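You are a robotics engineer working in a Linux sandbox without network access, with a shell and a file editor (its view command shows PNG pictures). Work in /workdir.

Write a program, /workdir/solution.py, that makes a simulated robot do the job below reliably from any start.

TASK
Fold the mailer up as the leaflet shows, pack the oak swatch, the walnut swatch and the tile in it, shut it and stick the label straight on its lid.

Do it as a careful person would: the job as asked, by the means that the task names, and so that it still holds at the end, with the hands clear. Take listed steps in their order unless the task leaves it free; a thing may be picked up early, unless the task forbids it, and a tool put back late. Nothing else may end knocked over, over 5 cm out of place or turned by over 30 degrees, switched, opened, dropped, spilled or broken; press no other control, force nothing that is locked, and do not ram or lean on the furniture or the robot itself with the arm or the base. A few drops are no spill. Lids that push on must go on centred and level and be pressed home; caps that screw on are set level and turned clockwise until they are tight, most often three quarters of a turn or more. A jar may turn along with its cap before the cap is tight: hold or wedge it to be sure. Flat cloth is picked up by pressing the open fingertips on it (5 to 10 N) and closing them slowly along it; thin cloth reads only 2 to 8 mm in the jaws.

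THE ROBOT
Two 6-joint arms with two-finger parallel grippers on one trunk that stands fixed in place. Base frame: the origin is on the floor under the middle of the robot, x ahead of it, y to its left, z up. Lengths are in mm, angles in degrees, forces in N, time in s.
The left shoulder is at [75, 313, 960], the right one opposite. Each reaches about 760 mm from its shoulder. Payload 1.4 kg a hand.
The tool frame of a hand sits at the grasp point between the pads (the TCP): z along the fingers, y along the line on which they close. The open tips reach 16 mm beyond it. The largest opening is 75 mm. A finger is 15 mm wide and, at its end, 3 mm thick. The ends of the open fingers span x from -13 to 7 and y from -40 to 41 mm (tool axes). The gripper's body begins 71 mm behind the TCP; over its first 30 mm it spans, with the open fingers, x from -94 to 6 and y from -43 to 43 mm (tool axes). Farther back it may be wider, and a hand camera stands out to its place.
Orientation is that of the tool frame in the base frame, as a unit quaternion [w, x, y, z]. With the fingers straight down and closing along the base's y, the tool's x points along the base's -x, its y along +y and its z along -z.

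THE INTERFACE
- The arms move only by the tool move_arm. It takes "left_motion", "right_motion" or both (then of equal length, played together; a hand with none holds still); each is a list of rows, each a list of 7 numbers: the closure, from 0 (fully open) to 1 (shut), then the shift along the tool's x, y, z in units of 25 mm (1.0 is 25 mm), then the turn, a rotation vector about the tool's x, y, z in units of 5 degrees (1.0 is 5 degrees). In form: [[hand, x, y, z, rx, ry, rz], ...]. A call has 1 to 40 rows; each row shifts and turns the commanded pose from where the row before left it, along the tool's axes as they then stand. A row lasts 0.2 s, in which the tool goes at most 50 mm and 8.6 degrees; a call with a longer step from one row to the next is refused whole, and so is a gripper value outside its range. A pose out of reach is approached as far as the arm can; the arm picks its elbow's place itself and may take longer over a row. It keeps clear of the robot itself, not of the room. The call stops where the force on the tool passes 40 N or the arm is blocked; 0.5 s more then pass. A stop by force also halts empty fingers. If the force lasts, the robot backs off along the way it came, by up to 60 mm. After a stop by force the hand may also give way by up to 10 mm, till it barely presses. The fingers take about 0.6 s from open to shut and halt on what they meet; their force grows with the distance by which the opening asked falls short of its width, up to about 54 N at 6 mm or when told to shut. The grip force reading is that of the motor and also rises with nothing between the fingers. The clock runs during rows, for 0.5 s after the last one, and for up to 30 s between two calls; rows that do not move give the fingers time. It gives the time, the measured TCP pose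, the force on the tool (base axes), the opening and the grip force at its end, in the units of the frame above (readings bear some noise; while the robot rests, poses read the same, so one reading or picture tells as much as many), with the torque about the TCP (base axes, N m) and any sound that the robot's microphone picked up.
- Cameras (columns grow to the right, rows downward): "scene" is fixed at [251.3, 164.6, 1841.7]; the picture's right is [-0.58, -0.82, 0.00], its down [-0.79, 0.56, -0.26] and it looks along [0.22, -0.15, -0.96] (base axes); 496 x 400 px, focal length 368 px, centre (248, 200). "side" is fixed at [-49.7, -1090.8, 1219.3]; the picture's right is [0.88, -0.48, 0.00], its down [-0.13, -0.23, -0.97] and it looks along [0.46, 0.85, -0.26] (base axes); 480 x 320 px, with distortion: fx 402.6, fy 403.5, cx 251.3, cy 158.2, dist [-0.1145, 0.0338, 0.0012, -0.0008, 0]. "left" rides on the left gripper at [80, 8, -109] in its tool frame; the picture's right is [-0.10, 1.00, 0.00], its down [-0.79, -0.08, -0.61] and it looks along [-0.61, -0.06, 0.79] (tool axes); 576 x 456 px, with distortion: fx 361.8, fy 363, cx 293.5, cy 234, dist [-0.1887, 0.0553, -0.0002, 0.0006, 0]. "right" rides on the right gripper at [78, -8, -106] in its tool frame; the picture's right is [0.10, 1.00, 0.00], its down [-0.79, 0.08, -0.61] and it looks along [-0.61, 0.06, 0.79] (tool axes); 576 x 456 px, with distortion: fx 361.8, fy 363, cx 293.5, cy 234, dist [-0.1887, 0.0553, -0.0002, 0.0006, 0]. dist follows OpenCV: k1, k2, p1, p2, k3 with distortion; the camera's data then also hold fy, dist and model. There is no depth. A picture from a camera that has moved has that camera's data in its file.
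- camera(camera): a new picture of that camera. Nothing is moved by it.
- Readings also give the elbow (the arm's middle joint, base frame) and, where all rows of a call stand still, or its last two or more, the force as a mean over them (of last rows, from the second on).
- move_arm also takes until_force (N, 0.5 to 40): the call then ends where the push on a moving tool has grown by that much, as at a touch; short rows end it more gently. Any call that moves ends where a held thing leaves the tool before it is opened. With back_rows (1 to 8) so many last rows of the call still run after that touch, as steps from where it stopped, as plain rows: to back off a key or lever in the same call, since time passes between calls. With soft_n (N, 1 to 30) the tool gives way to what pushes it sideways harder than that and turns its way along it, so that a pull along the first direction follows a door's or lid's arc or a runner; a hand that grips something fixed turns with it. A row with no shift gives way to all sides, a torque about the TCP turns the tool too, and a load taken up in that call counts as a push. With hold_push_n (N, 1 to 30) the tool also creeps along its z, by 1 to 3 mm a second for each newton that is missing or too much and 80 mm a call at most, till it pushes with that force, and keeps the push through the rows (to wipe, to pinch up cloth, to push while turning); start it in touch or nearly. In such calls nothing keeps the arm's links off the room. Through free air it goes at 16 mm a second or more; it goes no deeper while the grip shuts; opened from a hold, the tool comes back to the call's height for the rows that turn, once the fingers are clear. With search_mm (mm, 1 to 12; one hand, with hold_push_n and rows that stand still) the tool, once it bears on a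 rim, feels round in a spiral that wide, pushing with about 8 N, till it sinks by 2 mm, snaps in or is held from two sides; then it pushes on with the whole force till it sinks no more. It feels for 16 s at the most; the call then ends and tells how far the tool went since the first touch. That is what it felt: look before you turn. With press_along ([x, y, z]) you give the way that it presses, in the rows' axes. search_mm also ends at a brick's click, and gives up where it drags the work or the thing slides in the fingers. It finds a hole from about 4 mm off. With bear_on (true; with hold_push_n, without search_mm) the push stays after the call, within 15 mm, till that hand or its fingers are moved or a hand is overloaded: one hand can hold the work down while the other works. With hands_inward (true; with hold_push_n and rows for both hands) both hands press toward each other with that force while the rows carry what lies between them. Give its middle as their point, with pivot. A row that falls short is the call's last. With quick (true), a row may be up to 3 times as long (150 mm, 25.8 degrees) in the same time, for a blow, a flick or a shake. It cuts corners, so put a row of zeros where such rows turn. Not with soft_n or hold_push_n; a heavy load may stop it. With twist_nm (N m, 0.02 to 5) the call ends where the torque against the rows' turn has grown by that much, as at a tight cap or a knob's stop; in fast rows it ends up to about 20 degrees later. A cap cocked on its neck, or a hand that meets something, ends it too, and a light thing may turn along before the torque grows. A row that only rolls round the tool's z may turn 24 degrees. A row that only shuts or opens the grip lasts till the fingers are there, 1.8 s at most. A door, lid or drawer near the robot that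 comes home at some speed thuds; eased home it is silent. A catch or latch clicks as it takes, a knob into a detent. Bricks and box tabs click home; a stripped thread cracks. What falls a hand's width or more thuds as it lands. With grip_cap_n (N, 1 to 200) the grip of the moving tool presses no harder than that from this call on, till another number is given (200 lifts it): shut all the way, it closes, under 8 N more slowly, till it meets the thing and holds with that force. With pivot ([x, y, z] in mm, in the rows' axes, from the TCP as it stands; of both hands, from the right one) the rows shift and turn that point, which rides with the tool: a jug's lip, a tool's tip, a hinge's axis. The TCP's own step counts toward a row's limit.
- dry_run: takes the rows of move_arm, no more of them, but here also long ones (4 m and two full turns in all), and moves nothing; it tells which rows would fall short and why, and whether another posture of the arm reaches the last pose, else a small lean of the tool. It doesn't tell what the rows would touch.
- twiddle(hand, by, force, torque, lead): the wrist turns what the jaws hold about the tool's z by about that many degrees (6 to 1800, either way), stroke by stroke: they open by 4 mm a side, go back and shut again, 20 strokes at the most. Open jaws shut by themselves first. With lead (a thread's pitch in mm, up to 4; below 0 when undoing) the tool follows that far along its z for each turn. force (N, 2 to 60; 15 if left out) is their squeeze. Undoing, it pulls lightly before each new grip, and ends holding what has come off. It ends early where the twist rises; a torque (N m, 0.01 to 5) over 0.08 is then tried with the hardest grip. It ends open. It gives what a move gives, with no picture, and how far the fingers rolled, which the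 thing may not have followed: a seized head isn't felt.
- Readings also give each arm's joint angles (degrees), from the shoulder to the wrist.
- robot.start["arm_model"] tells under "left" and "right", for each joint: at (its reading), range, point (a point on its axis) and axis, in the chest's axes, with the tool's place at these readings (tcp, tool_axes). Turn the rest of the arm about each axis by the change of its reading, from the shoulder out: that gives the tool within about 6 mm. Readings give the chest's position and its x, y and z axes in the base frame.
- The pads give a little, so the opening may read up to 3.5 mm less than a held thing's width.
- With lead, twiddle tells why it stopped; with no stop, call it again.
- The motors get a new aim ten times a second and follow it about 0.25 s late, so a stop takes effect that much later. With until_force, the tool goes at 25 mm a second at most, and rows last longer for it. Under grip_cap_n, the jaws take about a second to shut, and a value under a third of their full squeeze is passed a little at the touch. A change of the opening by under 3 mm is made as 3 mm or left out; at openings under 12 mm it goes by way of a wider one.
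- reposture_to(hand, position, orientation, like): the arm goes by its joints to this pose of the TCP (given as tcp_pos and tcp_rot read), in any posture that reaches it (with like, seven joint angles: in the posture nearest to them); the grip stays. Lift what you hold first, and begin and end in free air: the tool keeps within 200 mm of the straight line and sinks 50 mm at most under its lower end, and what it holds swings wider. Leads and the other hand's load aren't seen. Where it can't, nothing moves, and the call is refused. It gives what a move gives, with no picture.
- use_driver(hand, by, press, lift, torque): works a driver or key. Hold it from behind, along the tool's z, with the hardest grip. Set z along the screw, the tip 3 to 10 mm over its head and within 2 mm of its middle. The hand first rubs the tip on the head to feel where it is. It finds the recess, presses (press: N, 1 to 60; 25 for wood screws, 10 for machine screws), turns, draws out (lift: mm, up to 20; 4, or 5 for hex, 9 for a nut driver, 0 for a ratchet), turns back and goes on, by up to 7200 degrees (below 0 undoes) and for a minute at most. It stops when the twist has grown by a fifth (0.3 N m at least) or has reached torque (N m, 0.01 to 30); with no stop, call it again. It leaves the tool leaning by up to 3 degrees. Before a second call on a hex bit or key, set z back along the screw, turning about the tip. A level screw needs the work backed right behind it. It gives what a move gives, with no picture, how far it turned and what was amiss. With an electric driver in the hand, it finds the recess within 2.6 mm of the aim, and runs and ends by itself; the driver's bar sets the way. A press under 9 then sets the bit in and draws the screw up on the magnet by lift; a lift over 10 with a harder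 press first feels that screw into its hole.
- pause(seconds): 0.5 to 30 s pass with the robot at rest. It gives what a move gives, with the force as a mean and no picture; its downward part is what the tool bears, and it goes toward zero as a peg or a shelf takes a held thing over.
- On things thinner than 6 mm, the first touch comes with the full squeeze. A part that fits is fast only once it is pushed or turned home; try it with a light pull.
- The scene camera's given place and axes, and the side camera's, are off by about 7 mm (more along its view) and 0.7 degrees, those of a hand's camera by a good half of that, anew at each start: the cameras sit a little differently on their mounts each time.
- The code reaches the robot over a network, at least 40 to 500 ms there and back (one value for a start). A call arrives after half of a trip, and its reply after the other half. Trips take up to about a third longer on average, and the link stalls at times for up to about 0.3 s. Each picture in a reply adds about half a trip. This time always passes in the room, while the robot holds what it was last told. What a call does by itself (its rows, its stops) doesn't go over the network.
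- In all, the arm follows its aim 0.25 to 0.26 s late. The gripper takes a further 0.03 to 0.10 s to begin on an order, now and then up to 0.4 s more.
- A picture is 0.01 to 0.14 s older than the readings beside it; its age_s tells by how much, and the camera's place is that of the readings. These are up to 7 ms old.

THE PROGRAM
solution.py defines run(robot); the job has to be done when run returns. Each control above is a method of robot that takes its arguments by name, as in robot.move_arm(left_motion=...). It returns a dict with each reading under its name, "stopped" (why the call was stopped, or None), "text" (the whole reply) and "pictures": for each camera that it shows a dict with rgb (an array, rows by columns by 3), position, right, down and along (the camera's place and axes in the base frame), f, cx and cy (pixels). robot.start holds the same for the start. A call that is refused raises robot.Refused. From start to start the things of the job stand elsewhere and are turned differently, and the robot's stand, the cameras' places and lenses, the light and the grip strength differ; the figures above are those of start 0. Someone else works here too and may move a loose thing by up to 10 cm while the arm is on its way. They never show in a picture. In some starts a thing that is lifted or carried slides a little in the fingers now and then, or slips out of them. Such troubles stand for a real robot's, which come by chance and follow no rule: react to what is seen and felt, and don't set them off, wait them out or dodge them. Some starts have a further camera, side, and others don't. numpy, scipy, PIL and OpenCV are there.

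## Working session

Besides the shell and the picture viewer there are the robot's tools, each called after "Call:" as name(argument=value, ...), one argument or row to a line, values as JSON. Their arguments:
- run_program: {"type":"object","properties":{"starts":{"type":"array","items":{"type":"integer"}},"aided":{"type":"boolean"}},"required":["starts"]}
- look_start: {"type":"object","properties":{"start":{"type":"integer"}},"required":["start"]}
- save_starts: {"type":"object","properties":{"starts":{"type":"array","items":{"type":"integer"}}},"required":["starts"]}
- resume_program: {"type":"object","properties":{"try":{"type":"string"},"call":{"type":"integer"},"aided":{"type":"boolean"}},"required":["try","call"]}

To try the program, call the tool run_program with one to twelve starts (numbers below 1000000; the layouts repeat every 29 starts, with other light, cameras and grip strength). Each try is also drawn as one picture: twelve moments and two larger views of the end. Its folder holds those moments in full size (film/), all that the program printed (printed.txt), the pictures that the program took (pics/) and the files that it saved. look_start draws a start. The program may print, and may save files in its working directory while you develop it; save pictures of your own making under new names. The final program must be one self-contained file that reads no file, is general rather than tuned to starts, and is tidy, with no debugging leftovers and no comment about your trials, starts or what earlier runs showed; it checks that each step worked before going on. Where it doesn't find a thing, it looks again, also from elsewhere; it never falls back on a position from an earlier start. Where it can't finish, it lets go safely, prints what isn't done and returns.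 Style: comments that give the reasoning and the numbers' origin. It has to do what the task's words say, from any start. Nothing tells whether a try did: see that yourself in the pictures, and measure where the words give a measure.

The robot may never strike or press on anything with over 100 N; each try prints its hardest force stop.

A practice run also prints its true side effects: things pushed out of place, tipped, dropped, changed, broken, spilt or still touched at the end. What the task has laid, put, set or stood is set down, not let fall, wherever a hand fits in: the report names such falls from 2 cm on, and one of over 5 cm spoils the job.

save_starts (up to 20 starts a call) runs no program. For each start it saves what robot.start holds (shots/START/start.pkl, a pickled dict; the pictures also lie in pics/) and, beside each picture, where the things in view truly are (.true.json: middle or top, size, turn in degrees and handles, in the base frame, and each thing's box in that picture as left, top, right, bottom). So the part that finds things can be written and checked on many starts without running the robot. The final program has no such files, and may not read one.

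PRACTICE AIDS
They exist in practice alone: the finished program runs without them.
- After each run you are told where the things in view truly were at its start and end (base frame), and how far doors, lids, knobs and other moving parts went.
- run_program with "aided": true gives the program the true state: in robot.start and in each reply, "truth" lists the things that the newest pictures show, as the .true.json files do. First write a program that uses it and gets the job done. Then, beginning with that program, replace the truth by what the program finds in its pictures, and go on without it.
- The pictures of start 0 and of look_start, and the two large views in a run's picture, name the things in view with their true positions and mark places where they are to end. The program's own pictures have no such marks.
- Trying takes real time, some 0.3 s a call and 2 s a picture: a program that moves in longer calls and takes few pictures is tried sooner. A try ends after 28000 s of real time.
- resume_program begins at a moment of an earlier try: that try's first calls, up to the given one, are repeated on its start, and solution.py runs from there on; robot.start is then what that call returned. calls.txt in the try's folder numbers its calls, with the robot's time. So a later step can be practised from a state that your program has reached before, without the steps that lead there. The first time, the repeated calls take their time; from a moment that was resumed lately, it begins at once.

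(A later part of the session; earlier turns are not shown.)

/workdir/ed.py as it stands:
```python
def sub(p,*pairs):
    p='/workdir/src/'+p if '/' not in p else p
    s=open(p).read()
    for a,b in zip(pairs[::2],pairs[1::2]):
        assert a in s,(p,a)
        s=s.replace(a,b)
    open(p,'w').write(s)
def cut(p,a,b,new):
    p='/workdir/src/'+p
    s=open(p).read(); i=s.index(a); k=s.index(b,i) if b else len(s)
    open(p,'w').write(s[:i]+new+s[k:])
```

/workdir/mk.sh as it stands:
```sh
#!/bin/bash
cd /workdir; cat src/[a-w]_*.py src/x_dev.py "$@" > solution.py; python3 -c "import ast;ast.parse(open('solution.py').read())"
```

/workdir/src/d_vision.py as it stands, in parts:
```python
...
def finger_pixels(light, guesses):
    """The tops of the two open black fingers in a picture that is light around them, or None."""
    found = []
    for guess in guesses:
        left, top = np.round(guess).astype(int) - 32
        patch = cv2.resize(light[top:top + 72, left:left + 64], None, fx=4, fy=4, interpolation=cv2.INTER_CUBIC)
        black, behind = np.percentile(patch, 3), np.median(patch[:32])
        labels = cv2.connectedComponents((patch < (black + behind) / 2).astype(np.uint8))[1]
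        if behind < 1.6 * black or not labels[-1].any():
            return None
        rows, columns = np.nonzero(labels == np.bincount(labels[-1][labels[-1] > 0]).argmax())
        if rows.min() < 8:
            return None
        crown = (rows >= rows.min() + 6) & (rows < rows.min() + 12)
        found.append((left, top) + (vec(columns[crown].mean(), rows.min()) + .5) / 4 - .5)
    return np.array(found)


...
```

Call:
run_program(
  starts=[1009,1010,1011,1012,1013,1014,1015,1016,1017,1018],
)

```text
start 1009: the program ran to its end; ended at 2309 s after 934 calls; force stops 0; side effects: none; picture: runs/091_start1009/film.png
truly, at the start (base frame, mm): mailer middle [458.0, -124.0, 741.0], turned 7.0 degrees; oak swatch middle [354.0, 212.0, 748.0], turned 62.0 degrees; mailer inside top [458.0, -120.0, 743.0], turned 7.0 degrees; walnut swatch middle [540.0, 224.0, 748.0], turned 103.0 degrees; tile middle [404.0, 331.0, 748.0], turned -85.0 degrees; label middle [330.0, -382.0, 815.0], turned -90.0 degrees; label feeder middle [378.0, -382.0, 777.0], turned -90.0 degrees; mailer left lid wing middle [331.0, 35.0, 741.0], turned to 0.0 degrees (shut 90.0, open 0.0); mailer tuck flap middle [425.0, 131.0, 741.0], turned to -0.0 degrees (shut 90.0, open 0.0); mailer lid middle [436.0, 49.0, 741.0], turned to -0.0 degrees (shut 90.0, open 0.0); mailer left back ear middle [333.0, -53.0, 741.0], turned to 0.0 degrees (shut 90.0, open 0.0); mailer back wall middle [447.0, -37.0, 741.0], turned to -0.0 degrees (shut 90.0, open 0.0); mailer right lid wing middle [540.0, 63.0, 741.0], turned to 0.0 degrees (shut 90.0, open 0.0); mailer left front ear middle [355.0, -225.0, 741.0], turned to -0.0 degrees (shut 90.0, open 0.0); mailer left outer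 wall middle [334.0, -140.0, 741.0], turned to -0.0 degrees (shut 90.0, open 0.0); mailer left wall top middle [300.0, -145.0, 741.0], turned to -0.0 degrees (shut 90.0, open 0.0)
truly, at the end (base frame, mm): mailer middle [393.0, 20.0, 741.0], turned -91.0 degrees; oak swatch middle [406.0, 69.0, 751.0], turned -9.0 degrees; mailer inside top [397.0, 20.0, 743.0], turned -91.0 degrees; walnut swatch middle [397.0, -28.0, 751.0], turned 180.0 degrees; tile middle [392.0, 20.0, 751.0], turned -1.0 degrees; label middle [393.0, 9.0, 804.0], turned -98.0 degrees; label feeder middle [378.0, -382.0, 777.0], turned -90.0 degrees; mailer left wall top middle [395.0, 110.0, 805.0], turned to 84.2 degrees (shut 90.0, open 0.0); mailer right wall top middle [390.0, -70.0, 805.0], turned to 84.9 degrees (shut 90.0, open 0.0); mailer left front ear middle [363.0, 111.0, 772.0], turned to 89.5 degrees (shut 90.0, open 0.0); mailer left outer wall middle [395.0, 113.0, 773.0], turned to 89.6 degrees (shut 90.0, open 0.0); mailer left lid wing middle [395.0, 101.0, 779.0], turned to 91.3 degrees (shut 90.0, open 0.0); mailer left inner wall middle [395.0, 106.0, 774.0], turned to 95.1 degrees (shut 90.0, open 0.0); mailer left back ear middle [426.0, 109.0, 771.0], turned to 89.5 degrees (shut 90.0, open 0.0); mailer right outer wall middle [390.0, -74.0, 773.0], turned to 89.6 degrees (shut 90.0, open 0.0); mailer right front ear middle [359.0, -69.0, 772.0], turned to 89.5 degrees (shut 90.0, open 0.0)
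truly, parts that move: mailer left lid wing turns from 90 (shut) to 0 (open) degrees: 0 at the start, -1.9 to 153.8 on the way, 91.3 at the end; mailer tuck flap turns from 90 (shut) to 0 (open) degrees: -0 at the start, -0 to 136.8 on the way, 88.5 at the end; mailer lid turns from 90 (shut) to 0 (open) degrees: -0 at the start, -85.1 to 91.5 on the way, 91.1 at the end; mailer left back ear turns from 90 (shut) to 0 (open) degrees: 0 at the start, -25.5 to 148.7 on the way, 89.5 at the end; mailer back wall turns from 90 (shut) to 0 (open) degrees: -0 at the start, -0.1 to 145.6 on the way, 91.1 at the end; mailer right lid wing turns from 90 (shut) to 0 (open) degrees: 0 at the start, -2.7 to 157.4 on the way, 93.7 at the end; mailer left front ear turns from 90 (shut) to 0 (open) degrees: -0 at the start, -25.8 to 147.3 on the way, 89.5 at the end; mailer left outer wall turns from 90 (shut) to 0 (open) degrees: -0 at the start, -7.7 to 90.4 on the way, 89.6 at the end
Trying to set the oak swatch aside: the oak swatch has been moved.
Trying to lay the label on the lid: the right hand can't reach [348. -39. 823.].
The mailer is packed, shut and labelled.

start 1010: the program ran to its end; ended at 1915 s after 940 calls; force stops 3, the hardest at 40 N; side effects: none; picture: runs/091_start1010/film.png
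truly, at the start (base frame, mm): mailer middle [342.0, -80.0, 741.0], turned -49.0 degrees; oak swatch middle [268.0, 283.0, 748.0], turned -49.0 degrees; mailer inside top [345.0, -77.0, 743.0], turned -49.0 degrees; walnut swatch middle [414.0, 423.0, 748.0], turned 169.0 degrees; tile middle [553.0, 198.0, 748.0], turned -3.0 degrees; label middle [459.0, -377.0, 815.0], turned -92.0 degrees; mailer left front ear middle [201.0, -51.0, 741.0], turned to -0.0 degrees (shut 90.0, open 0.0); mailer left outer wall middle [259.0, 14.0, 741.0], turned to -0.0 degrees (shut 90.0, open 0.0); mailer front wall middle [276.0, -138.0, 741.0], turned to 0.0 degrees (shut 90.0, open 0.0); mailer left wall top middle [236.0, 40.0, 741.0], turned to 0.0 degrees (shut 90.0, open 0.0); mailer left inner wall middle [214.0, 66.0, 741.0], turned to 0.0 degrees (shut 90.0, open 0.0); mailer left back ear middle [331.0, 63.0, 741.0], turned to 0.0 degrees (shut 90.0, open 0.0); mailer back wall middle [408.0, -22.0, 741.0], turned to -0.0 degrees (shut 90.0, open 0.0); mailer right front ear middle [353.0, -224.0, 741.0], turned to -0.0 degrees (shut 90.0, open 0.0); mailer right outer wall middle [424.0, -174.0, 741.0], turned to -0.0 degrees (shut 90.0, open 0.0); mailer right back ear middle [483.0, -109.0, 741.0], turned to 0.0 degrees (shut 90.0, open 0.0)
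truly, at the end (base frame, mm): mailer middle [390.0, 24.0, 741.0], turned -89.0 degrees; oak swatch middle [393.0, 75.0, 751.0], turned 6.0 degrees; mailer inside top [394.0, 25.0, 743.0], turned -89.0 degrees; walnut swatch middle [406.0, -19.0, 751.0], turned -173.0 degrees; tile middle [398.0, 27.0, 751.0], turned 7.0 degrees; label middle [391.0, 3.0, 804.0], turned -89.0 degrees; mailer left wall top middle [388.0, 115.0, 805.0], turned to 87.7 degrees (shut 90.0, open 0.0); mailer left front ear middle [356.0, 114.0, 772.0], turned to 89.5 degrees (shut 90.0, open 0.0); mailer left outer wall middle [388.0, 118.0, 773.0], turned to 89.6 degrees (shut 90.0, open 0.0); mailer left lid wing middle [389.0, 106.0, 779.0], turned to 91.3 degrees (shut 90.0, open 0.0); mailer left inner wall middle [388.0, 111.0, 774.0], turned to 91.7 degrees (shut 90.0, open 0.0); mailer right wall top middle [392.0, -66.0, 805.0], turned to 88.4 degrees (shut 90.0, open 0.0); mailer left back ear middle [419.0, 115.0, 771.0], turned to 89.5 degrees (shut 90.0, open 0.0); mailer right front ear middle [360.0, -66.0, 772.0], turned to 89.5 degrees (shut 90.0, open 0.0); label feeder middle [507.0, -379.0, 777.0], turned -92.0 degrees; mailer right outer wall middle [392.0, -69.0, 773.0], turned to 89.6 degrees (shut 90.0, open 0.0)
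truly, parts that move: mailer left front ear turns from 90 (shut) to 0 (open) degrees: -0 at the start, -24.6 to 149.6 on the way, 89.5 at the end; mailer left outer wall turns from 90 (shut) to 0 (open) degrees: -0 at the start, -5.9 to 90.4 on the way, 89.6 at the end; mailer front wall turns from 90 (shut) to 0 (open) degrees: 0 at the start, 0 to 145.3 on the way, 89.3 at the end; mailer left wall top turns from 90 (shut) to 0 (open) degrees: 0 at the start, -0.3 to 98.9 on the way, 87.7 at the end; mailer left inner wall turns from 90 (shut) to 0 (open) degrees: 0 at the start, 0 to 104.6 on the way, 91.7 at the end; mailer left back ear turns from 90 (shut) to 0 (open) degrees: 0 at the start, -21.4 to 147 on the way, 89.5 at the end; mailer back wall turns from 90 (shut) to 0 (open) degrees: -0 at the start, -0 to 144.2 on the way, 91.1 at the end; mailer right front ear turns from 90 (shut) to 0 (open) degrees: -0 at the start, -24.6 to 147.7 on the way, 89.5 at the end
The mailer is packed, shut and labelled.

start 1011: the program ran to its end; ended at 2106 s after 881 calls; force stops 0; side effects: none; picture: runs/091_start1011/film.png
truly, at the start (base frame, mm): mailer middle [403.0, 66.0, 741.0], turned -112.0 degrees; oak swatch middle [319.0, 370.0, 748.0], turned 15.0 degrees; mailer inside top [407.0, 64.0, 743.0], turned -112.0 degrees; walnut swatch middle [493.0, 365.0, 748.0], turned -89.0 degrees; tile middle [608.0, 337.0, 748.0], turned 166.0 degrees; label middle [382.0, -307.0, 815.0], turned -120.0 degrees; mailer left front ear middle [367.0, 205.0, 741.0], turned to -0.0 degrees (shut 90.0, open 0.0); mailer left wall top middle [464.0, 214.0, 741.0], turned to 0.0 degrees (shut 90.0, open 0.0); mailer left outer wall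 middle [451.0, 182.0, 741.0], turned to -0.0 degrees (shut 90.0, open 0.0); label feeder middle [424.0, -331.0, 777.0], turned -120.0 degrees; mailer left inner wall middle [477.0, 246.0, 741.0], turned to 0.0 degrees (shut 90.0, open 0.0); mailer front wall middle [322.0, 99.0, 741.0], turned to 0.0 degrees (shut 90.0, open 0.0); mailer left back ear middle [527.0, 140.0, 741.0], turned to 0.0 degrees (shut 90.0, open 0.0); mailer back wall middle [485.0, 33.0, 741.0], turned to -0.0 degrees (shut 90.0, open 0.0); mailer right front ear middle [280.0, -8.0, 741.0], turned to -0.0 degrees (shut 90.0, open 0.0); mailer right outer wall middle [356.0, -50.0, 741.0], turned to -0.0 degrees (shut 90.0, open 0.0)
truly, at the end (base frame, mm): mailer middle [379.0, 22.0, 741.0], turned -87.0 degrees; oak swatch middle [382.0, 72.0, 751.0], turned 1.0 degrees; mailer inside top [383.0, 22.0, 743.0], turned -87.0 degrees; walnut swatch middle [390.0, -25.0, 751.0], turned -177.0 degrees; tile middle [384.0, 21.0, 751.0], turned -177.0 degrees; label middle [383.0, 3.0, 804.0], turned -86.0 degrees; label feeder middle [424.0, -331.0, 777.0], turned -120.0 degrees; mailer left wall top middle [374.0, 112.0, 805.0], turned to 85.1 degrees (shut 90.0, open 0.0); mailer left outer wall middle [374.0, 115.0, 773.0], turned to 89.6 degrees (shut 90.0, open 0.0); mailer left front ear middle [342.0, 110.0, 772.0], turned to 89.5 degrees (shut 90.0, open 0.0); mailer left lid wing middle [376.0, 103.0, 779.0], turned to 93.2 degrees (shut 90.0, open 0.0); mailer left inner wall middle [374.0, 108.0, 774.0], turned to 94.2 degrees (shut 90.0, open 0.0); mailer right wall top middle [385.0, -68.0, 805.0], turned to 86.8 degrees (shut 90.0, open 0.0); mailer left back ear middle [405.0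, 114.0, 771.0], turned to 89.5 degrees (shut 90.0, open 0.0); mailer right front ear middle [353.0, -70.0, 772.0], turned to 89.5 degrees (shut 90.0, open 0.0); mailer right outer wall middle [385.0, -71.0, 773.0], turned to 89.6 degrees (shut 90.0, open 0.0)
truly, parts that move: mailer left front ear turns from 90 (shut) to 0 (open) degrees: -0 at the start, -22.7 to 148.5 on the way, 89.5 at the end; mailer left wall top turns from 90 (shut) to 0 (open) degrees: 0 at the start, -0.4 to 98.9 on the way, 85.1 at the end; mailer left outer wall turns from 90 (shut) to 0 (open) degrees: -0 at the start, -7 to 90.4 on the way, 89.6 at the end; mailer left inner wall turns from 90 (shut) to 0 (open) degrees: 0 at the start, 0 to 109.6 on the way, 94.2 at the end; mailer front wall turns from 90 (shut) to 0 (open) degrees: 0 at the start, 0 to 144.6 on the way, 89.3 at the end; mailer left back ear turns from 90 (shut) to 0 (open) degrees: 0 at the start, -26 to 147.7 on the way, 89.5 at the end; mailer back wall turns from 90 (shut) to 0 (open) degrees: -0 at the start, -0.1 to 145.8 on the way, 91.1 at the end; mailer right front ear turns from 90 (shut) to 0 (open) degrees: -0 at the start, -22.7 to 149.4 on the way, 89.5 at the end
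The mailer is packed, shut and labelled.

start 1012: the program ran to its end; ended at 2275 s after 962 calls; force stops 2, the hardest at 40 N; side effects: none; picture: runs/091_start1012/film.png
truly, at the start (base frame, mm): mailer middle [435.0, -36.0, 741.0], turned 161.0 degrees; oak swatch middle [289.0, 338.0, 748.0], turned 35.0 degrees; mailer inside top [434.0, -40.0, 743.0], turned 161.0 degrees; walnut swatch middle [280.0, 242.0, 748.0], turned 52.0 degrees; tile middle [416.0, 237.0, 748.0], turned -6.0 degrees; label middle [373.0, -480.0, 815.0], turned -90.0 degrees; label feeder middle [421.0, -480.0, 777.0], turned -90.0 degrees; mailer right front ear middle [355.0, 84.0, 741.0], turned to -0.0 degrees (shut 90.0, open 0.0); mailer right inner wall middle [252.0, 28.0, 741.0], turned to 0.0 degrees (shut 90.0, open 0.0); mailer right wall top middle [284.0, 17.0, 741.0], turned to 0.0 degrees (shut 90.0, open 0.0); mailer right outer wall middle [317.0, 5.0, 741.0], turned to -0.0 degrees (shut 90.0, open 0.0); mailer tuck flap middle [351.0, -279.0, 741.0], turned to -0.0 degrees (shut 90.0, open 0.0); mailer front wall middle [464.0, 47.0, 741.0], turned to 0.0 degrees (shut 90.0, open 0.0); mailer right back ear middle [298.0, -80.0, 741.0], turned to 0.0 degrees (shut 90.0, open 0.0); mailer left lid wing middle [477.0, -235.0, 741.0], turned to 0.0 degrees (shut 90.0, open 0.0); mailer lid middle [378.0, -201.0, 741.0], turned to -0.0 degrees (shut 90.0, open 0.0)
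truly, at the end (base frame, mm): mailer middle [377.0, 14.0, 741.0], turned -83.0 degrees; oak swatch middle [370.0, 66.0, 751.0], turned 5.0 degrees; mailer inside top [381.0, 15.0, 743.0], turned -83.0 degrees; walnut swatch middle [377.0, -30.0, 751.0], turned 5.0 degrees; tile middle [376.0, 17.0, 751.0], turned 5.0 degrees; label middle [380.0, -4.0, 804.0], turned -84.0 degrees; mailer left wall top middle [366.0, 104.0, 804.0], turned to 91.6 degrees (shut 90.0, open 0.0); mailer left outer wall middle [366.0, 107.0, 773.0], turned to 89.6 degrees (shut 90.0, open 0.0); mailer left front ear middle [335.0, 100.0, 772.0], turned to 89.5 degrees (shut 90.0, open 0.0); mailer left lid wing middle [368.0, 95.0, 779.0], turned to 92.6 degrees (shut 90.0, open 0.0); mailer left inner wall middle [367.0, 100.0, 773.0], turned to 87.7 degrees (shut 90.0, open 0.0); mailer right wall top middle [387.0, -75.0, 805.0], turned to 90.3 degrees (shut 90.0, open 0.0); mailer left back ear middle [397.0, 107.0, 771.0], turned to 89.5 degrees (shut 90.0, open 0.0); mailer right front ear middle [355.0, -79.0, 772.0], turned to 89.5 degrees (shut 90.0, open 0.0); mailer right outer wall middle [387.0, -79.0, 773.0], turned to 89.6 degrees (shut 90.0, open 0.0); mailer right lid wing middle [387.0, -66.0, 779.0], turned to 92.8 degrees (shut 90.0, open 0.0)
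truly, parts that move: mailer right front ear turns from 90 (shut) to 0 (open) degrees: -0 at the start, -27.9 to 149.9 on the way, 89.5 at the end; mailer right inner wall turns from 90 (shut) to 0 (open) degrees: 0 at the start, 0 to 110 on the way, 89.1 at the end; mailer right wall top turns from 90 (shut) to 0 (open) degrees: 0 at the start, -0.4 to 99.5 on the way, 90.3 at the end; mailer right outer wall turns from 90 (shut) to 0 (open) degrees: -0 at the start, -9.1 to 90.4 on the way, 89.6 at the end; mailer tuck flap turns from 90 (shut) to 0 (open) degrees: -0 at the start, -0 to 146 on the way, 88.3 at the end; mailer front wall turns from 90 (shut) to 0 (open) degrees: 0 at the start, 0 to 146.9 on the way, 89.3 at the end; mailer right back ear turns from 90 (shut) to 0 (open) degrees: 0 at the start, -13 to 147.6 on the way, 89.5 at the end; mailer left lid wing turns from 90 (shut) to 0 (open) degrees: 0 at the start, -2.7 to 155.8 on the way, 92.6 at the end
Trying to set the walnut swatch aside: the walnut swatch has been moved.
The mailer is packed, shut and labelled.

start 1013: the program crashed; ended at 91 s after 51 calls; force stops 0; side effects: none; picture: runs/091_start1013/film.png
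truly, at the start (base frame, mm): mailer middle [389.0, -92.0, 741.0], turned 65.0 degrees; oak swatch middle [415.0, 200.0, 748.0], turned -157.0 degrees; mailer inside top [386.0, -90.0, 743.0], turned 65.0 degrees; walnut swatch middle [430.0, 313.0, 748.0], turned 47.0 degrees; tile middle [291.0, 223.0, 748.0], turned -26.0 degrees; label middle [340.0, -345.0, 815.0], turned -119.0 degrees; mailer back wall middle [309.0, -55.0, 741.0], turned to -0.0 degrees (shut 90.0, open 0.0); mailer left back ear middle [262.0, -160.0, 741.0], turned to 0.0 degrees (shut 90.0, open 0.0); mailer lid middle [231.0, -19.0, 741.0], turned to -0.0 degrees (shut 90.0, open 0.0); mailer left outer wall middle [336.0, -205.0, 741.0], turned to -0.0 degrees (shut 90.0, open 0.0); mailer left lid wing middle [186.0, -114.0, 741.0], turned to 0.0 degrees (shut 90.0, open 0.0); mailer right lid wing middle [275.0, 77.0, 741.0], turned to 0.0 degrees (shut 90.0, open 0.0); mailer right back ear middle [359.0, 49.0, 741.0], turned to 0.0 degrees (shut 90.0, open 0.0); mailer left wall top middle [322.0, -237.0, 741.0], turned to 0.0 degrees (shut 90.0, open 0.0); mailer front wall middle [469.0, -129.0, 741.0], turned to 0.0 degrees (shut 90.0, open 0.0); mailer right outer wall middle [442.0, 21.0, 741.0], turned to -0.0 degrees (shut 90.0, open 0.0)
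truly, at the end (base frame, mm): mailer middle [389.0, -92.0, 741.0], turned 65.0 degrees; oak swatch middle [415.0, 200.0, 748.0], turned -157.0 degrees; mailer inside top [386.0, -90.0, 743.0], turned 65.0 degrees; walnut swatch middle [430.0, 313.0, 748.0], turned 47.0 degrees; tile middle [291.0, 223.0, 748.0], turned -26.0 degrees; label middle [340.0, -345.0, 815.0], turned -119.0 degrees; label feeder middle [382.0, -368.0, 777.0], turned -119.0 degrees; mailer left inner wall middle [307.0, -268.0, 741.0], turned to 0.0 degrees (shut 90.0, open 0.0); mailer left wall top middle [322.0, -237.0, 741.0], turned to 0.0 degrees (shut 90.0, open 0.0); mailer left outer wall middle [336.0, -205.0, 741.0], turned to -0.0 degrees (shut 90.0, open 0.0); mailer left front ear middle [419.0, -233.0, 741.0], turned to -0.0 degrees (shut 90.0, open 0.0); mailer left back ear middle [262.0, -160.0, 741.0], turned to 0.0 degrees (shut 90.0, open 0.0); mailer left lid wing middle [186.0, -114.0, 741.0], turned to 0.0 degrees (shut 90.0, open 0.0); mailer right lid wing middle [275.0, 77.0, 741.0], turned to 0.0 degrees (shut 90.0, open 0.0); mailer front wall middle [469.0, -129.0, 741.0], turned to 0.0 degrees (shut 90.0, open 0.0); mailer back wall middle [309.0, -55.0, 741.0], turned to -0.0 degrees (shut 90.0, open 0.0)
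truly, parts that move: mailer back wall turns from 90 (shut) to 0 (open) degrees: -0 at the start, -0 to -0 on the way, -0 at the end; mailer left back ear turns from 90 (shut) to 0 (open) degrees: 0 at the start, 0 to 0 on the way, 0 at the end; mailer lid turns from 90 (shut) to 0 (open) degrees: -0 at the start, -0 to -0 on the way, -0 at the end; mailer left outer wall turns from 90 (shut) to 0 (open) degrees: -0 at the start, -0 to -0 on the way, -0 at the end; mailer left lid wing turns from 90 (shut) to 0 (open) degrees: 0 at the start, 0 to 0 on the way, 0 at the end; mailer right lid wing turns from 90 (shut) to 0 (open) degrees: 0 at the start, 0 to 0 on the way, 0 at the end; mailer right back ear turns from 90 (shut) to 0 (open) degrees: 0 at the start, 0 to 0 on the way, 0 at the end; mailer left wall top turns from 90 (shut) to 0 (open) degrees: 0 at the start, 0 to 0 on the way, 0 at the end
solution.py:780: RuntimeWarning: Mean of empty slice.
  found.append((left, top) + (vec(columns[crown].mean(), rows.min()) + .5) / 4 - .5)
  ret = ret.dtype.type(ret / rcount)
Traceback (most recent call last):
  File "solution.py", line 2891, in run
    job.work()
    ~~~~~~~~^^
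  File "solution.py", line 2870, in work
    self.get_bearings()
    ~~~~~~~~~~~~~~~~~^^
  File "solution.py", line 1700, in get_bearings
    self.calibrate()
    ~~~~~~~~~~~~~~^^
  File "solution.py", line 1678, in calibrate
    mailer = calibrate([each for sightings, _ in seen.values() for each in sightings],
  File "solution.py", line 837, in calibrate
    fit = least_squares(misses, start, loss="soft_l1", f_scale=2, x_scale="jac", max_nfev=25)
ValueError: Residuals are not finite in the initial point.

start 1014: the program ran to its end; ended at 1892 s after 890 calls; force stops 1, the hardest at 40 N; side effects: none; picture: runs/091_start1014/film.png
truly, at the start (base frame, mm): mailer middle [332.0, 24.0, 741.0], turned -87.0 degrees; oak swatch middle [568.0, 296.0, 748.0], turned 144.0 degrees; mailer inside top [336.0, 24.0, 743.0], turned -87.0 degrees; walnut swatch middle [284.0, 295.0, 748.0], turned 113.0 degrees; tile middle [292.0, 408.0, 748.0], turned 107.0 degrees; label middle [395.0, -359.0, 815.0], turned -64.0 degrees; mailer left inner wall middle [322.0, 218.0, 741.0], turned to 0.0 degrees (shut 90.0, open 0.0); mailer front wall middle [245.0, 19.0, 741.0], turned to 0.0 degrees (shut 90.0, open 0.0); mailer right front ear middle [252.0, -96.0, 741.0], turned to -0.0 degrees (shut 90.0, open 0.0); mailer left wall top middle [323.0, 183.0, 741.0], turned to 0.0 degrees (shut 90.0, open 0.0); mailer right outer wall middle [339.0, -101.0, 741.0], turned to -0.0 degrees (shut 90.0, open 0.0); mailer left outer wall middle [325.0, 149.0, 741.0], turned to -0.0 degrees (shut 90.0, open 0.0); mailer right wall top middle [341.0, -136.0, 741.0], turned to 0.0 degrees (shut 90.0, open 0.0); mailer left front ear middle [239.0,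 134.0, 741.0], turned to -0.0 degrees (shut 90.0, open 0.0); mailer right inner wall middle [343.0, -170.0, 741.0], turned to 0.0 degrees (shut 90.0, open 0.0); mailer left back ear middle [412.0, 143.0, 741.0], turned to 0.0 degrees (shut 90.0, open 0.0)
truly, at the end (base frame, mm): mailer middle [381.0, 2.0, 741.0], turned -87.0 degrees; oak swatch middle [383.0, 53.0, 751.0], turned -179.0 degrees; mailer inside top [385.0, 2.0, 743.0], turned -87.0 degrees; walnut swatch middle [374.0, -39.0, 751.0], turned -180.0 degrees; tile middle [387.0, 6.0, 751.0], turned 0.0 degrees; label middle [382.0, -20.0, 804.0], turned -87.0 degrees; label feeder middle [439.0, -338.0, 777.0], turned -65.0 degrees; mailer right wall top middle [386.0, -88.0, 805.0], turned to 84.2 degrees (shut 90.0, open 0.0); mailer left wall top middle [376.0, 92.0, 805.0], turned to 88.5 degrees (shut 90.0, open 0.0); mailer right front ear middle [355.0, -90.0, 772.0], turned to 89.5 degrees (shut 90.0, open 0.0); mailer right outer wall middle [386.0, -92.0, 773.0], turned to 89.6 degrees (shut 90.0, open 0.0); mailer left outer wall middle [376.0, 95.0, 773.0], turned to 89.6 degrees (shut 90.0, open 0.0); mailer right inner wall middle [386.0, -85.0, 774.0], turned to 95.1 degrees (shut 90.0, open 0.0); mailer left front ear middle [344.0, 90.0, 772.0], turned to 89.5 degrees (shut 90.0, open 0.0); mailer right lid wing middle [387.0, -79.0, 779.0], turned to 93.8 degrees (shut 90.0, open 0.0); mailer left lid wing middle [378.0, 82.0, 779.0], turned to 92.8 degrees (shut 90.0, open 0.0)
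truly, parts that move: mailer left inner wall turns from 90 (shut) to 0 (open) degrees: 0 at the start, 0 to 110.9 on the way, 90.8 at the end; mailer front wall turns from 90 (shut) to 0 (open) degrees: 0 at the start, 0 to 143.9 on the way, 89.3 at the end; mailer right front ear turns from 90 (shut) to 0 (open) degrees: -0 at the start, -20.6 to 149.4 on the way, 89.5 at the end; mailer left wall top turns from 90 (shut) to 0 (open) degrees: 0 at the start, -0.4 to 99 on the way, 88.5 at the end; mailer right outer wall turns from 90 (shut) to 0 (open) degrees: -0 at the start, -6.1 to 90.4 on the way, 89.6 at the end; mailer left outer wall turns from 90 (shut) to 0 (open) degrees: -0 at the start, -6.9 to 90.4 on the way, 89.6 at the end; mailer right wall top turns from 90 (shut) to 0 (open) degrees: 0 at the start, -0.3 to 99.1 on the way, 84.2 at the end; mailer left front ear turns from 90 (shut) to 0 (open) degrees: -0 at the start, -20.6 to 149 on the way, 89.5 at the end
The mailer is packed, shut and labelled.

start 1015: the program ran to its end; ended at 1741 s after 788 calls; force stops 1, the hardest at 40 N; side effects: fs box on the floor; fs oak on the floor; fs walnut on the floor; fs tile on the floor; picture: runs/091_start1015/film.png
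truly, at the start (base frame, mm): mailer middle [438.0, -2.0, 741.0], turned -88.0 degrees; oak swatch middle [640.0, 194.0, 748.0], turned 129.0 degrees; mailer inside top [442.0, -2.0, 743.0], turned -88.0 degrees; walnut swatch middle [683.0, 360.0, 748.0], turned 10.0 degrees; tile middle [446.0, 298.0, 748.0], turned 61.0 degrees; label middle [642.0, -330.0, 815.0], turned -105.0 degrees; mailer front wall middle [350.0, -5.0, 741.0], turned to -0.0 degrees (shut 90.0, open 0.0); mailer right front ear middle [355.0, -120.0, 741.0], turned to -0.0 degrees (shut 90.0, open 0.0); mailer left front ear middle [348.0, 110.0, 741.0], turned to -0.0 degrees (shut 90.0, open 0.0); mailer right outer wall middle [442.0, -127.0, 741.0], turned to -0.0 degrees (shut 90.0, open 0.0); mailer right wall top middle [443.0, -162.0, 741.0], turned to 0.0 degrees (shut 90.0, open 0.0); mailer right inner wall middle [444.0, -196.0, 741.0], turned to 0.0 degrees (shut 90.0, open 0.0); mailer left outer wall middle [434.0, 123.0, 741.0], turned to -0.0 degrees (shut 90.0, open 0.0); mailer back wall middle [526.0, 0.0, 741.0], turned to -0.0 degrees (shut 90.0, open 0.0); mailer left wall top middle [433.0, 157.0, 741.0], turned to 0.0 degrees (shut 90.0, open 0.0); mailer right back ear middle [528.0, -115.0, 741.0], turned to 0.0 degrees (shut 90.0, open 0.0)
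truly, at the end (base frame, mm): mailer middle [462.0, -54.0, 78.0], turned -98.0 degrees; oak swatch middle [383.0, 4.0, 17.0], turned 19.0 degrees; mailer inside top [459.0, -54.0, 82.0], turned -98.0 degrees; walnut swatch middle [364.0, -89.0, 8.0], turned 172.0 degrees; tile middle [365.0, -42.0, 8.0], turned 169.0 degrees; label middle [642.0, -330.0, 815.0], turned -105.0 degrees; label feeder middle [688.0, -342.0, 777.0], turned -105.0 degrees
truly, parts that move: mailer front wall turns from 90 (shut) to 0 (open) degrees: -0 at the start, -0 to 146 on the way, 90.2 at the end; mailer right front ear turns from 90 (shut) to 0 (open) degrees: -0 at the start, -26.6 to 147.9 on the way, 89.5 at the end; mailer left front ear turns from 90 (shut) to 0 (open) degrees: -0 at the start, -26.6 to 149.2 on the way, 89.5 at the end; mailer right outer wall turns from 90 (shut) to 0 (open) degrees: -0 at the start, -8.8 to 90.4 on the way, 89.6 at the end; mailer right wall top turns from 90 (shut) to 0 (open) degrees: 0 at the start, -0.4 to 99.3 on the way, 91.1 at the end; mailer right inner wall turns from 90 (shut) to 0 (open) degrees: 0 at the start, 0 to 107.9 on the way, 88.1 at the end; mailer left outer wall turns from 90 (shut) to 0 (open) degrees: -0 at the start, -9.5 to 90.4 on the way, 89.6 at the end; mailer back wall turns from 90 (shut) to 0 (open) degrees: -0 at the start, -0.1 to 145.9 on the way, 89 at the end
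Giving up: the mailer doesn't lie on its floor, or can't be made out.
Not done: roll up the left side wall; roll up the right side wall; press the lid home; lay the label on the lid; press the label on

start 1016: the program ran to its end; ended at 2136 s after 918 calls; force stops 0; side effects: none; picture: runs/091_start1016/film.png
truly, at the start (base frame, mm): mailer middle [424.0, -99.0, 741.0], turned -68.0 degrees; oak swatch middle [461.0, 358.0, 748.0], turned -6.0 degrees; mailer inside top [427.0, -98.0, 743.0], turned -68.0 degrees; walnut swatch middle [573.0, 182.0, 748.0], turned -166.0 degrees; tile middle [471.0, 241.0, 748.0], turned 11.0 degrees; label middle [449.0, -402.0, 815.0], turned -83.0 degrees; mailer front wall middle [343.0, -133.0, 741.0], turned to 0.0 degrees (shut 90.0, open 0.0); mailer left front ear middle [300.0, -26.0, 741.0], turned to -0.0 degrees (shut 90.0, open 0.0); mailer right front ear middle [387.0, -238.0, 741.0], turned to -0.0 degrees (shut 90.0, open 0.0); mailer left outer wall middle [376.0, 16.0, 741.0], turned to -0.0 degrees (shut 90.0, open 0.0); mailer right outer wall middle [471.0, -215.0, 741.0], turned to -0.0 degrees (shut 90.0, open 0.0); mailer left wall top middle [363.0, 49.0, 741.0], turned to 0.0 degrees (shut 90.0, open 0.0); mailer right wall top middle [485.0, -247.0, 741.0], turned to 0.0 degrees (shut 90.0, open 0.0); mailer back wall middle [505.0, -65.0, 741.0], turned to -0.0 degrees (shut 90.0, open 0.0); mailer left inner wall middle [350.0, 80.0, 741.0], turned to 0.0 degrees (shut 90.0, open 0.0); mailer left back ear middle [460.0, 40.0, 741.0], turned to 0.0 degrees (shut 90.0, open 0.0)
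truly, at the end (base frame, mm): mailer middle [402.0, 9.0, 741.0], turned -90.0 degrees; oak swatch middle [399.0, 60.0, 751.0], turned 0.0 degrees; mailer inside top [406.0, 9.0, 743.0], turned -90.0 degrees; walnut swatch middle [393.0, -34.0, 751.0], turned 177.0 degrees; tile middle [405.0, 11.0, 751.0], turned -3.0 degrees; label middle [401.0, -12.0, 804.0], turned -89.0 degrees; mailer left wall top middle [402.0, 99.0, 805.0], turned to 82.0 degrees (shut 90.0, open 0.0); mailer left front ear middle [370.0, 99.0, 772.0], turned to 89.5 degrees (shut 90.0, open 0.0); mailer right wall top middle [403.0, -82.0, 805.0], turned to 83.4 degrees (shut 90.0, open 0.0); mailer left outer wall middle [402.0, 102.0, 773.0], turned to 89.6 degrees (shut 90.0, open 0.0); mailer left inner wall middle [402.0, 95.0, 774.0], turned to 97.3 degrees (shut 90.0, open 0.0); mailer left lid wing middle [403.0, 89.0, 779.0], turned to 94.3 degrees (shut 90.0, open 0.0); mailer left back ear middle [433.0, 99.0, 771.0], turned to 89.5 degrees (shut 90.0, open 0.0); mailer right front ear middle [371.0, -81.0, 772.0], turned to 89.5 degrees (shut 90.0, open 0.0); label feeder middle [496.0, -396.0, 777.0], turned -83.0 degrees; mailer right outer wall middle [403.0, -85.0, 773.0], turned to 89.6 degrees (shut 90.0, open 0.0)
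truly, parts that move: mailer front wall turns from 90 (shut) to 0 (open) degrees: 0 at the start, 0 to 145.1 on the way, 89.3 at the end; mailer left front ear turns from 90 (shut) to 0 (open) degrees: -0 at the start, -24 to 147.3 on the way, 89.5 at the end; mailer right front ear turns from 90 (shut) to 0 (open) degrees: -0 at the start, -24 to 149.8 on the way, 89.5 at the end; mailer left outer wall turns from 90 (shut) to 0 (open) degrees: -0 at the start, -8.2 to 90.4 on the way, 89.6 at the end; mailer right outer wall turns from 90 (shut) to 0 (open) degrees: -0 at the start, -6.6 to 90.4 on the way, 89.6 at the end; mailer left wall top turns from 90 (shut) to 0 (open) degrees: 0 at the start, -0.3 to 98.9 on the way, 82 at the end; mailer right wall top turns from 90 (shut) to 0 (open) degrees: 0 at the start, -0.4 to 99.2 on the way, 83.4 at the end; mailer back wall turns from 90 (shut) to 0 (open) degrees: -0 at the start, -0.1 to 144.9 on the way, 91.1 at the end
Trying to set the walnut swatch aside: the walnut swatch has been moved.
The mailer is packed, shut and labelled.

start 1017: the program ran to its end; ended at 1875 s after 878 calls; force stops 4, the hardest at 40 N; side effects: none; picture: runs/091_start1017/film.png
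truly, at the start (base frame, mm): mailer middle [415.0, -8.0, 741.0], turned -42.0 degrees; oak swatch middle [325.0, 371.0, 748.0], turned -124.0 degrees; mailer inside top [418.0, -5.0, 743.0], turned -42.0 degrees; walnut swatch middle [479.0, 374.0, 748.0], turned 68.0 degrees; tile middle [629.0, 420.0, 748.0], turned 128.0 degrees; label middle [303.0, -319.0, 815.0], turned -69.0 degrees; mailer left front ear middle [272.0, 6.0, 741.0], turned to -0.0 degrees (shut 90.0, open 0.0); mailer front wall middle [356.0, -73.0, 741.0], turned to 0.0 degrees (shut 90.0, open 0.0); mailer left outer wall middle [323.0, 76.0, 741.0], turned to -0.0 degrees (shut 90.0, open 0.0); mailer left wall top middle [297.0, 100.0, 741.0], turned to -0.0 degrees (shut 90.0, open 0.0); mailer left inner wall middle [272.0, 123.0, 741.0], turned to 0.0 degrees (shut 90.0, open 0.0); mailer left lid wing middle [456.0, 192.0, 741.0], turned to 0.0 degrees (shut 90.0, open 0.0); mailer left back ear middle [389.0, 134.0, 741.0], turned to 0.0 degrees (shut 90.0, open 0.0); mailer right front ear middle [441.0, -150.0, 741.0], turned to -0.0 degrees (shut 90.0, open 0.0); mailer back wall middle [475.0, 57.0, 741.0], turned to -0.0 degrees (shut 90.0, open 0.0); label feeder middle [348.0, -301.0, 777.0], turned -69.0 degrees
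truly, at the end (base frame, mm): mailer middle [376.0, 36.0, 741.0], turned -86.0 degrees; oak swatch middle [371.0, 85.0, 751.0], turned -178.0 degrees; mailer inside top [380.0, 36.0, 743.0], turned -86.0 degrees; walnut swatch middle [377.0, -10.0, 751.0], turned 4.0 degrees; tile middle [382.0, 36.0, 751.0], turned -177.0 degrees; label middle [375.0, 14.0, 804.0], turned -86.0 degrees; label feeder middle [348.0, -301.0, 777.0], turned -69.0 degrees; mailer left wall top middle [370.0, 126.0, 805.0], turned to 84.7 degrees (shut 90.0, open 0.0); mailer left front ear middle [339.0, 124.0, 772.0], turned to 89.5 degrees (shut 90.0, open 0.0); mailer left outer wall middle [370.0, 129.0, 773.0], turned to 89.6 degrees (shut 90.0, open 0.0); mailer left lid wing middle [372.0, 116.0, 779.0], turned to 93.8 degrees (shut 90.0, open 0.0); mailer left inner wall middle [371.0, 122.0, 774.0], turned to 94.6 degrees (shut 90.0, open 0.0); mailer left back ear middle [401.0, 128.0, 771.0], turned to 89.5 degrees (shut 90.0, open 0.0); mailer right wall top middle [382.0, -54.0, 804.0], turned to 90.8 degrees (shut 90.0, open 0.0); mailer lid middle [377.0, 36.0, 802.0], turned to 91.2 degrees (shut 90.0, open 0.0); mailer right front ear middle [350.0, -56.0, 772.0], turned to 89.5 degrees (shut 90.0, open 0.0)
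truly, parts that move: mailer left front ear turns from 90 (shut) to 0 (open) degrees: -0 at the start, -14.8 to 148.5 on the way, 89.5 at the end; mailer front wall turns from 90 (shut) to 0 (open) degrees: 0 at the start, 0 to 142.1 on the way, 89.3 at the end; mailer left outer wall turns from 90 (shut) to 0 (open) degrees: -0 at the start, -7.1 to 90.4 on the way, 89.6 at the end; mailer left wall top turns from 90 (shut) to 0 (open) degrees: -0 at the start, -0.4 to 98.2 on the way, 84.7 at the end; mailer left inner wall turns from 90 (shut) to 0 (open) degrees: 0 at the start, 0 to 109.9 on the way, 94.6 at the end; mailer left lid wing turns from 90 (shut) to 0 (open) degrees: 0 at the start, -2.3 to 161.4 on the way, 93.8 at the end; mailer left back ear turns from 90 (shut) to 0 (open) degrees: 0 at the start, -26.6 to 148.3 on the way, 89.5 at the end; mailer right front ear turns from 90 (shut) to 0 (open) degrees: -0 at the start, -14.8 to 149.1 on the way, 89.5 at the end
The mailer is packed, shut and labelled.

start 1018: the program ran to its end; ended at 2234 s after 927 calls; force stops 4, the hardest at 40 N; side effects: none; picture: runs/091_start1018/film.png
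truly, at the start (base frame, mm): mailer middle [475.0, 72.0, 741.0], turned -113.0 degrees; oak swatch middle [419.0, 481.0, 748.0], turned 9.0 degrees; mailer inside top [478.0, 70.0, 743.0], turned -113.0 degrees; walnut swatch middle [462.0, 373.0, 748.0], turned 73.0 degrees; tile middle [657.0, 247.0, 748.0], turned -176.0 degrees; label middle [528.0, -403.0, 815.0], turned -82.0 degrees; mailer right front ear middle [350.0, 0.0, 741.0], turned to -0.0 degrees (shut 90.0, open 0.0); mailer right wall top middle [412.0, -75.0, 741.0], turned to 0.0 degrees (shut 90.0, open 0.0); mailer right inner wall middle [398.0, -107.0, 741.0], turned to 0.0 degrees (shut 90.0, open 0.0); mailer right outer wall middle [426.0, -43.0, 741.0], turned to -0.0 degrees (shut 90.0, open 0.0); mailer front wall middle [394.0, 106.0, 741.0], turned to 0.0 degrees (shut 90.0, open 0.0); mailer left front ear middle [440.0, 211.0, 741.0], turned to -0.0 degrees (shut 90.0, open 0.0); mailer right back ear middle [509.0, -68.0, 741.0], turned to 0.0 degrees (shut 90.0, open 0.0); mailer left outer wall middle [524.0, 187.0, 741.0], turned to -0.0 degrees (shut 90.0, open 0.0); mailer left wall top middle [537.0, 219.0, 741.0], turned to 0.0 degrees (shut 90.0, open 0.0); mailer left inner wall middle [551.0, 250.0, 741.0], turned to 0.0 degrees (shut 90.0, open 0.0)
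truly, at the end (base frame, mm): mailer middle [385.0, 7.0, 741.0], turned -90.0 degrees; oak swatch middle [391.0, 57.0, 751.0], turned -2.0 degrees; mailer inside top [389.0, 7.0, 743.0], turned -90.0 degrees; walnut swatch middle [382.0, -40.0, 751.0], turned -1.0 degrees; tile middle [388.0, 6.0, 751.0], turned 179.0 degrees; label middle [382.0, -13.0, 804.0], turned -91.0 degrees; mailer left wall top middle [384.0, 97.0, 805.0], turned to 87.6 degrees (shut 90.0, open 0.0); mailer right wall top middle [386.0, -84.0, 804.0], turned to 90.6 degrees (shut 90.0, open 0.0); mailer left front ear middle [353.0, 96.0, 772.0], turned to 89.5 degrees (shut 90.0, open 0.0); mailer left outer wall middle [384.0, 100.0, 773.0], turned to 89.6 degrees (shut 90.0, open 0.0); mailer left lid wing middle [385.0, 87.0, 779.0], turned to 93.9 degrees (shut 90.0, open 0.0); mailer left inner wall middle [384.0, 93.0, 774.0], turned to 91.8 degrees (shut 90.0, open 0.0); mailer right front ear middle [354.0, -84.0, 772.0], turned to 89.5 degrees (shut 90.0, open 0.0); mailer right outer wall middle [386.0, -87.0, 773.0], turned to 89.6 degrees (shut 90.0, open 0.0); mailer right lid wing middle [387.0, -75.0, 779.0], turned to 91.9 degrees (shut 90.0, open 0.0); mailer left back ear middle [415.0, 97.0, 771.0], turned to 89.5 degrees (shut 90.0, open 0.0)
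truly, parts that move: mailer right front ear turns from 90 (shut) to 0 (open) degrees: -0 at the start, -24.4 to 149.9 on the way, 89.5 at the end; mailer right wall top turns from 90 (shut) to 0 (open) degrees: 0 at the start, -0.4 to 99.6 on the way, 90.6 at the end; mailer right inner wall turns from 90 (shut) to 0 (open) degrees: 0 at the start, 0 to 113.7 on the way, 88.7 at the end; mailer right outer wall turns from 90 (shut) to 0 (open) degrees: -0 at the start, -8.7 to 90.4 on the way, 89.6 at the end; mailer front wall turns from 90 (shut) to 0 (open) degrees: 0 at the start, 0 to 145.3 on the way, 89.3 at the end; mailer left front ear turns from 90 (shut) to 0 (open) degrees: -0 at the start, -24.4 to 149.1 on the way, 89.5 at the end; mailer right back ear turns from 90 (shut) to 0 (open) degrees: 0 at the start, -12.4 to 147.4 on the way, 89.5 at the end; mailer left outer wall turns from 90 (shut) to 0 (open) degrees: -0 at the start, -6.7 to 90.4 on the way, 89.6 at the end
The mailer is packed, shut and labelled.
```

```bash
cd /workdir; ls runs/091_start1015; ls runs/091_start1015/film; ls runs/091_start1015/pics | tail -30 | tr '\n' ' '; tail -62 runs/091_start1015/calls.txt | cut -c1-170
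```

```text
calls.txt
film
film.png
pics
printed.txt
solution.py
00_0s.png
01_104s.png
02_189s.png
03_384s.png
04_549s.png
05_766s.png
06_995s.png
07_1221s.png
08_1332s.png
09_1467s.png
10_1575s.png
11_1741s.png
766_right.json 766_right.png 768_left.json 768_left.png 771_right.json 771_right.png 774_scene.json 774_scene.png 791_scene.json 791_scene.png 792_left.json 792_left.png 793_right.json 793_right.png 795_left.json 795_left.png 798_right.json 798_right.png 801_scene.json 801_scene.png 821_scene.json 821_scene.png 822_left.json 822_left.png 823_right.json 823_right.png 825_left.json 825_left.png 828_right.json 828_right.png 727 1558.2 s move_arm
728 1558.5 s camera
729 1561.3 s move_arm
730 1574.6 s move_arm
731 1574.8 s camera
732 1576.8 s move_arm
733 1578.5 s move_arm
734 1581.1 s move_arm
735 1582.9 s move_arm
736 1584.0 s move_arm
737 1585.7 s move_arm
738 1590.5 s move_arm
739 1591.6 s move_arm
740 1592.8 s move_arm
741 1600.5 s pause
742 1604.0 s move_arm
743 1605.5 s move_arm
744 1607.1 s move_arm
745 1609.0 s move_arm
746 1613.7 s move_arm
747 1616.4 s move_arm
748 1616.7 s camera
749 1617.0 s camera
750 1617.4 s camera
751 1624.2 s move_arm
752 1624.4 s camera
753 1627.2 s move_arm
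754 1629.8 s move_arm
755 1630.0 s camera
756 1632.8 s move_arm
757 1644.8 s move_arm
758 1645.0 s camera
759 1647.2 s move_arm
760 1648.5 s move_arm
761 1649.6 s move_arm
762 1653.8 s move_arm
763 1655.0 s move_arm
764 1656.2 s move_arm
765 1659.5 s move_arm
766 1660.8 s move_arm
767 1662.5 s move_arm
768 1664.5 s move_arm
769 1665.9 s move_arm
770 1669.0 s move_arm
771 1671.7 s move_arm
772 1673.4 s move_arm
773 1675.0 s move_arm
774 1682.7 s pause
775 1685.3 s move_arm
776 1688.0 s move_arm
777 1689.2 s move_arm
778 1689.4 s camera
779 1689.8 s camera
780 1690.3 s camera
781 1698.5 s move_arm
782 1698.8 s camera
783 1702.1 s move_arm
784 1704.9 s move_arm
785 1705.2 s camera
786 1708.4 s move_arm
787 1739.5 s move_arm
788 1740.7 s move_arm
```

View /workdir/runs/091_start1015/film.png

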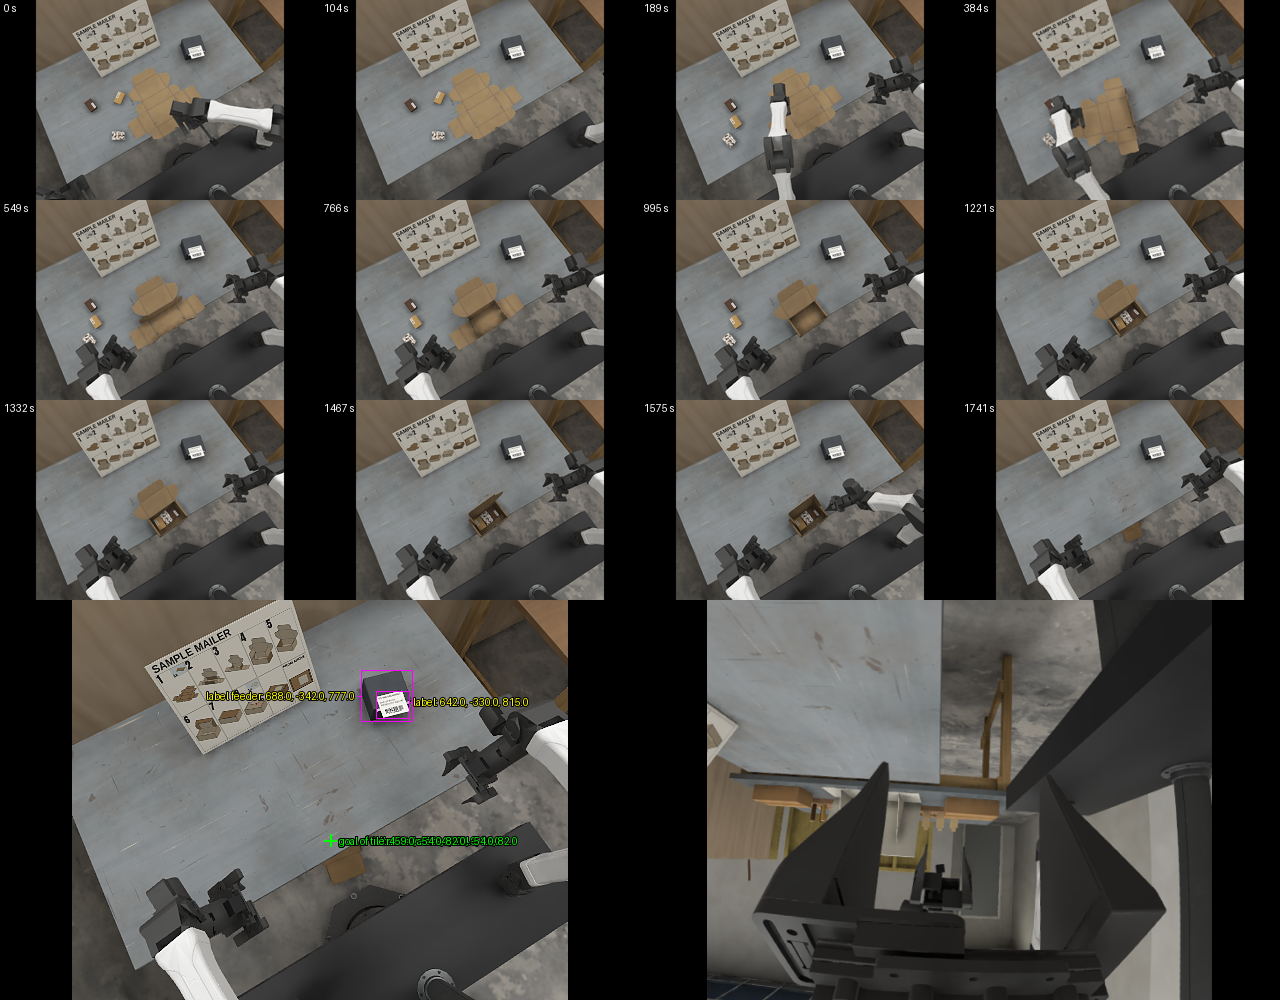

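```bash
cd /workdir; python3 - <<'E'
from ed import *
sub('d_vision.py','        if rows.min() < 8:\n','        if rows.min() < 8 or np.ptp(rows) < 40:\n')
E
./mk.sh; python3 - <<'E'
import cv2,glob,numpy as np
F=sorted(glob.glob('/workdir/runs/091_start1013/pics/*_left.png'))+sorted(glob.glob('/workdir/runs/091_start1013/pics/*_right.png'))
T=[cv2.resize(cv2.imread(f),(144,114)) for f in F][:24]
while len(T)%8: T.append(T[0]*0)
cv2.imwrite('/tmp/m.png',np.vstack([np.hstack(T[i:i+8]) for i in range(0,len(T),8)]))
E
```

```text
(no output)
```

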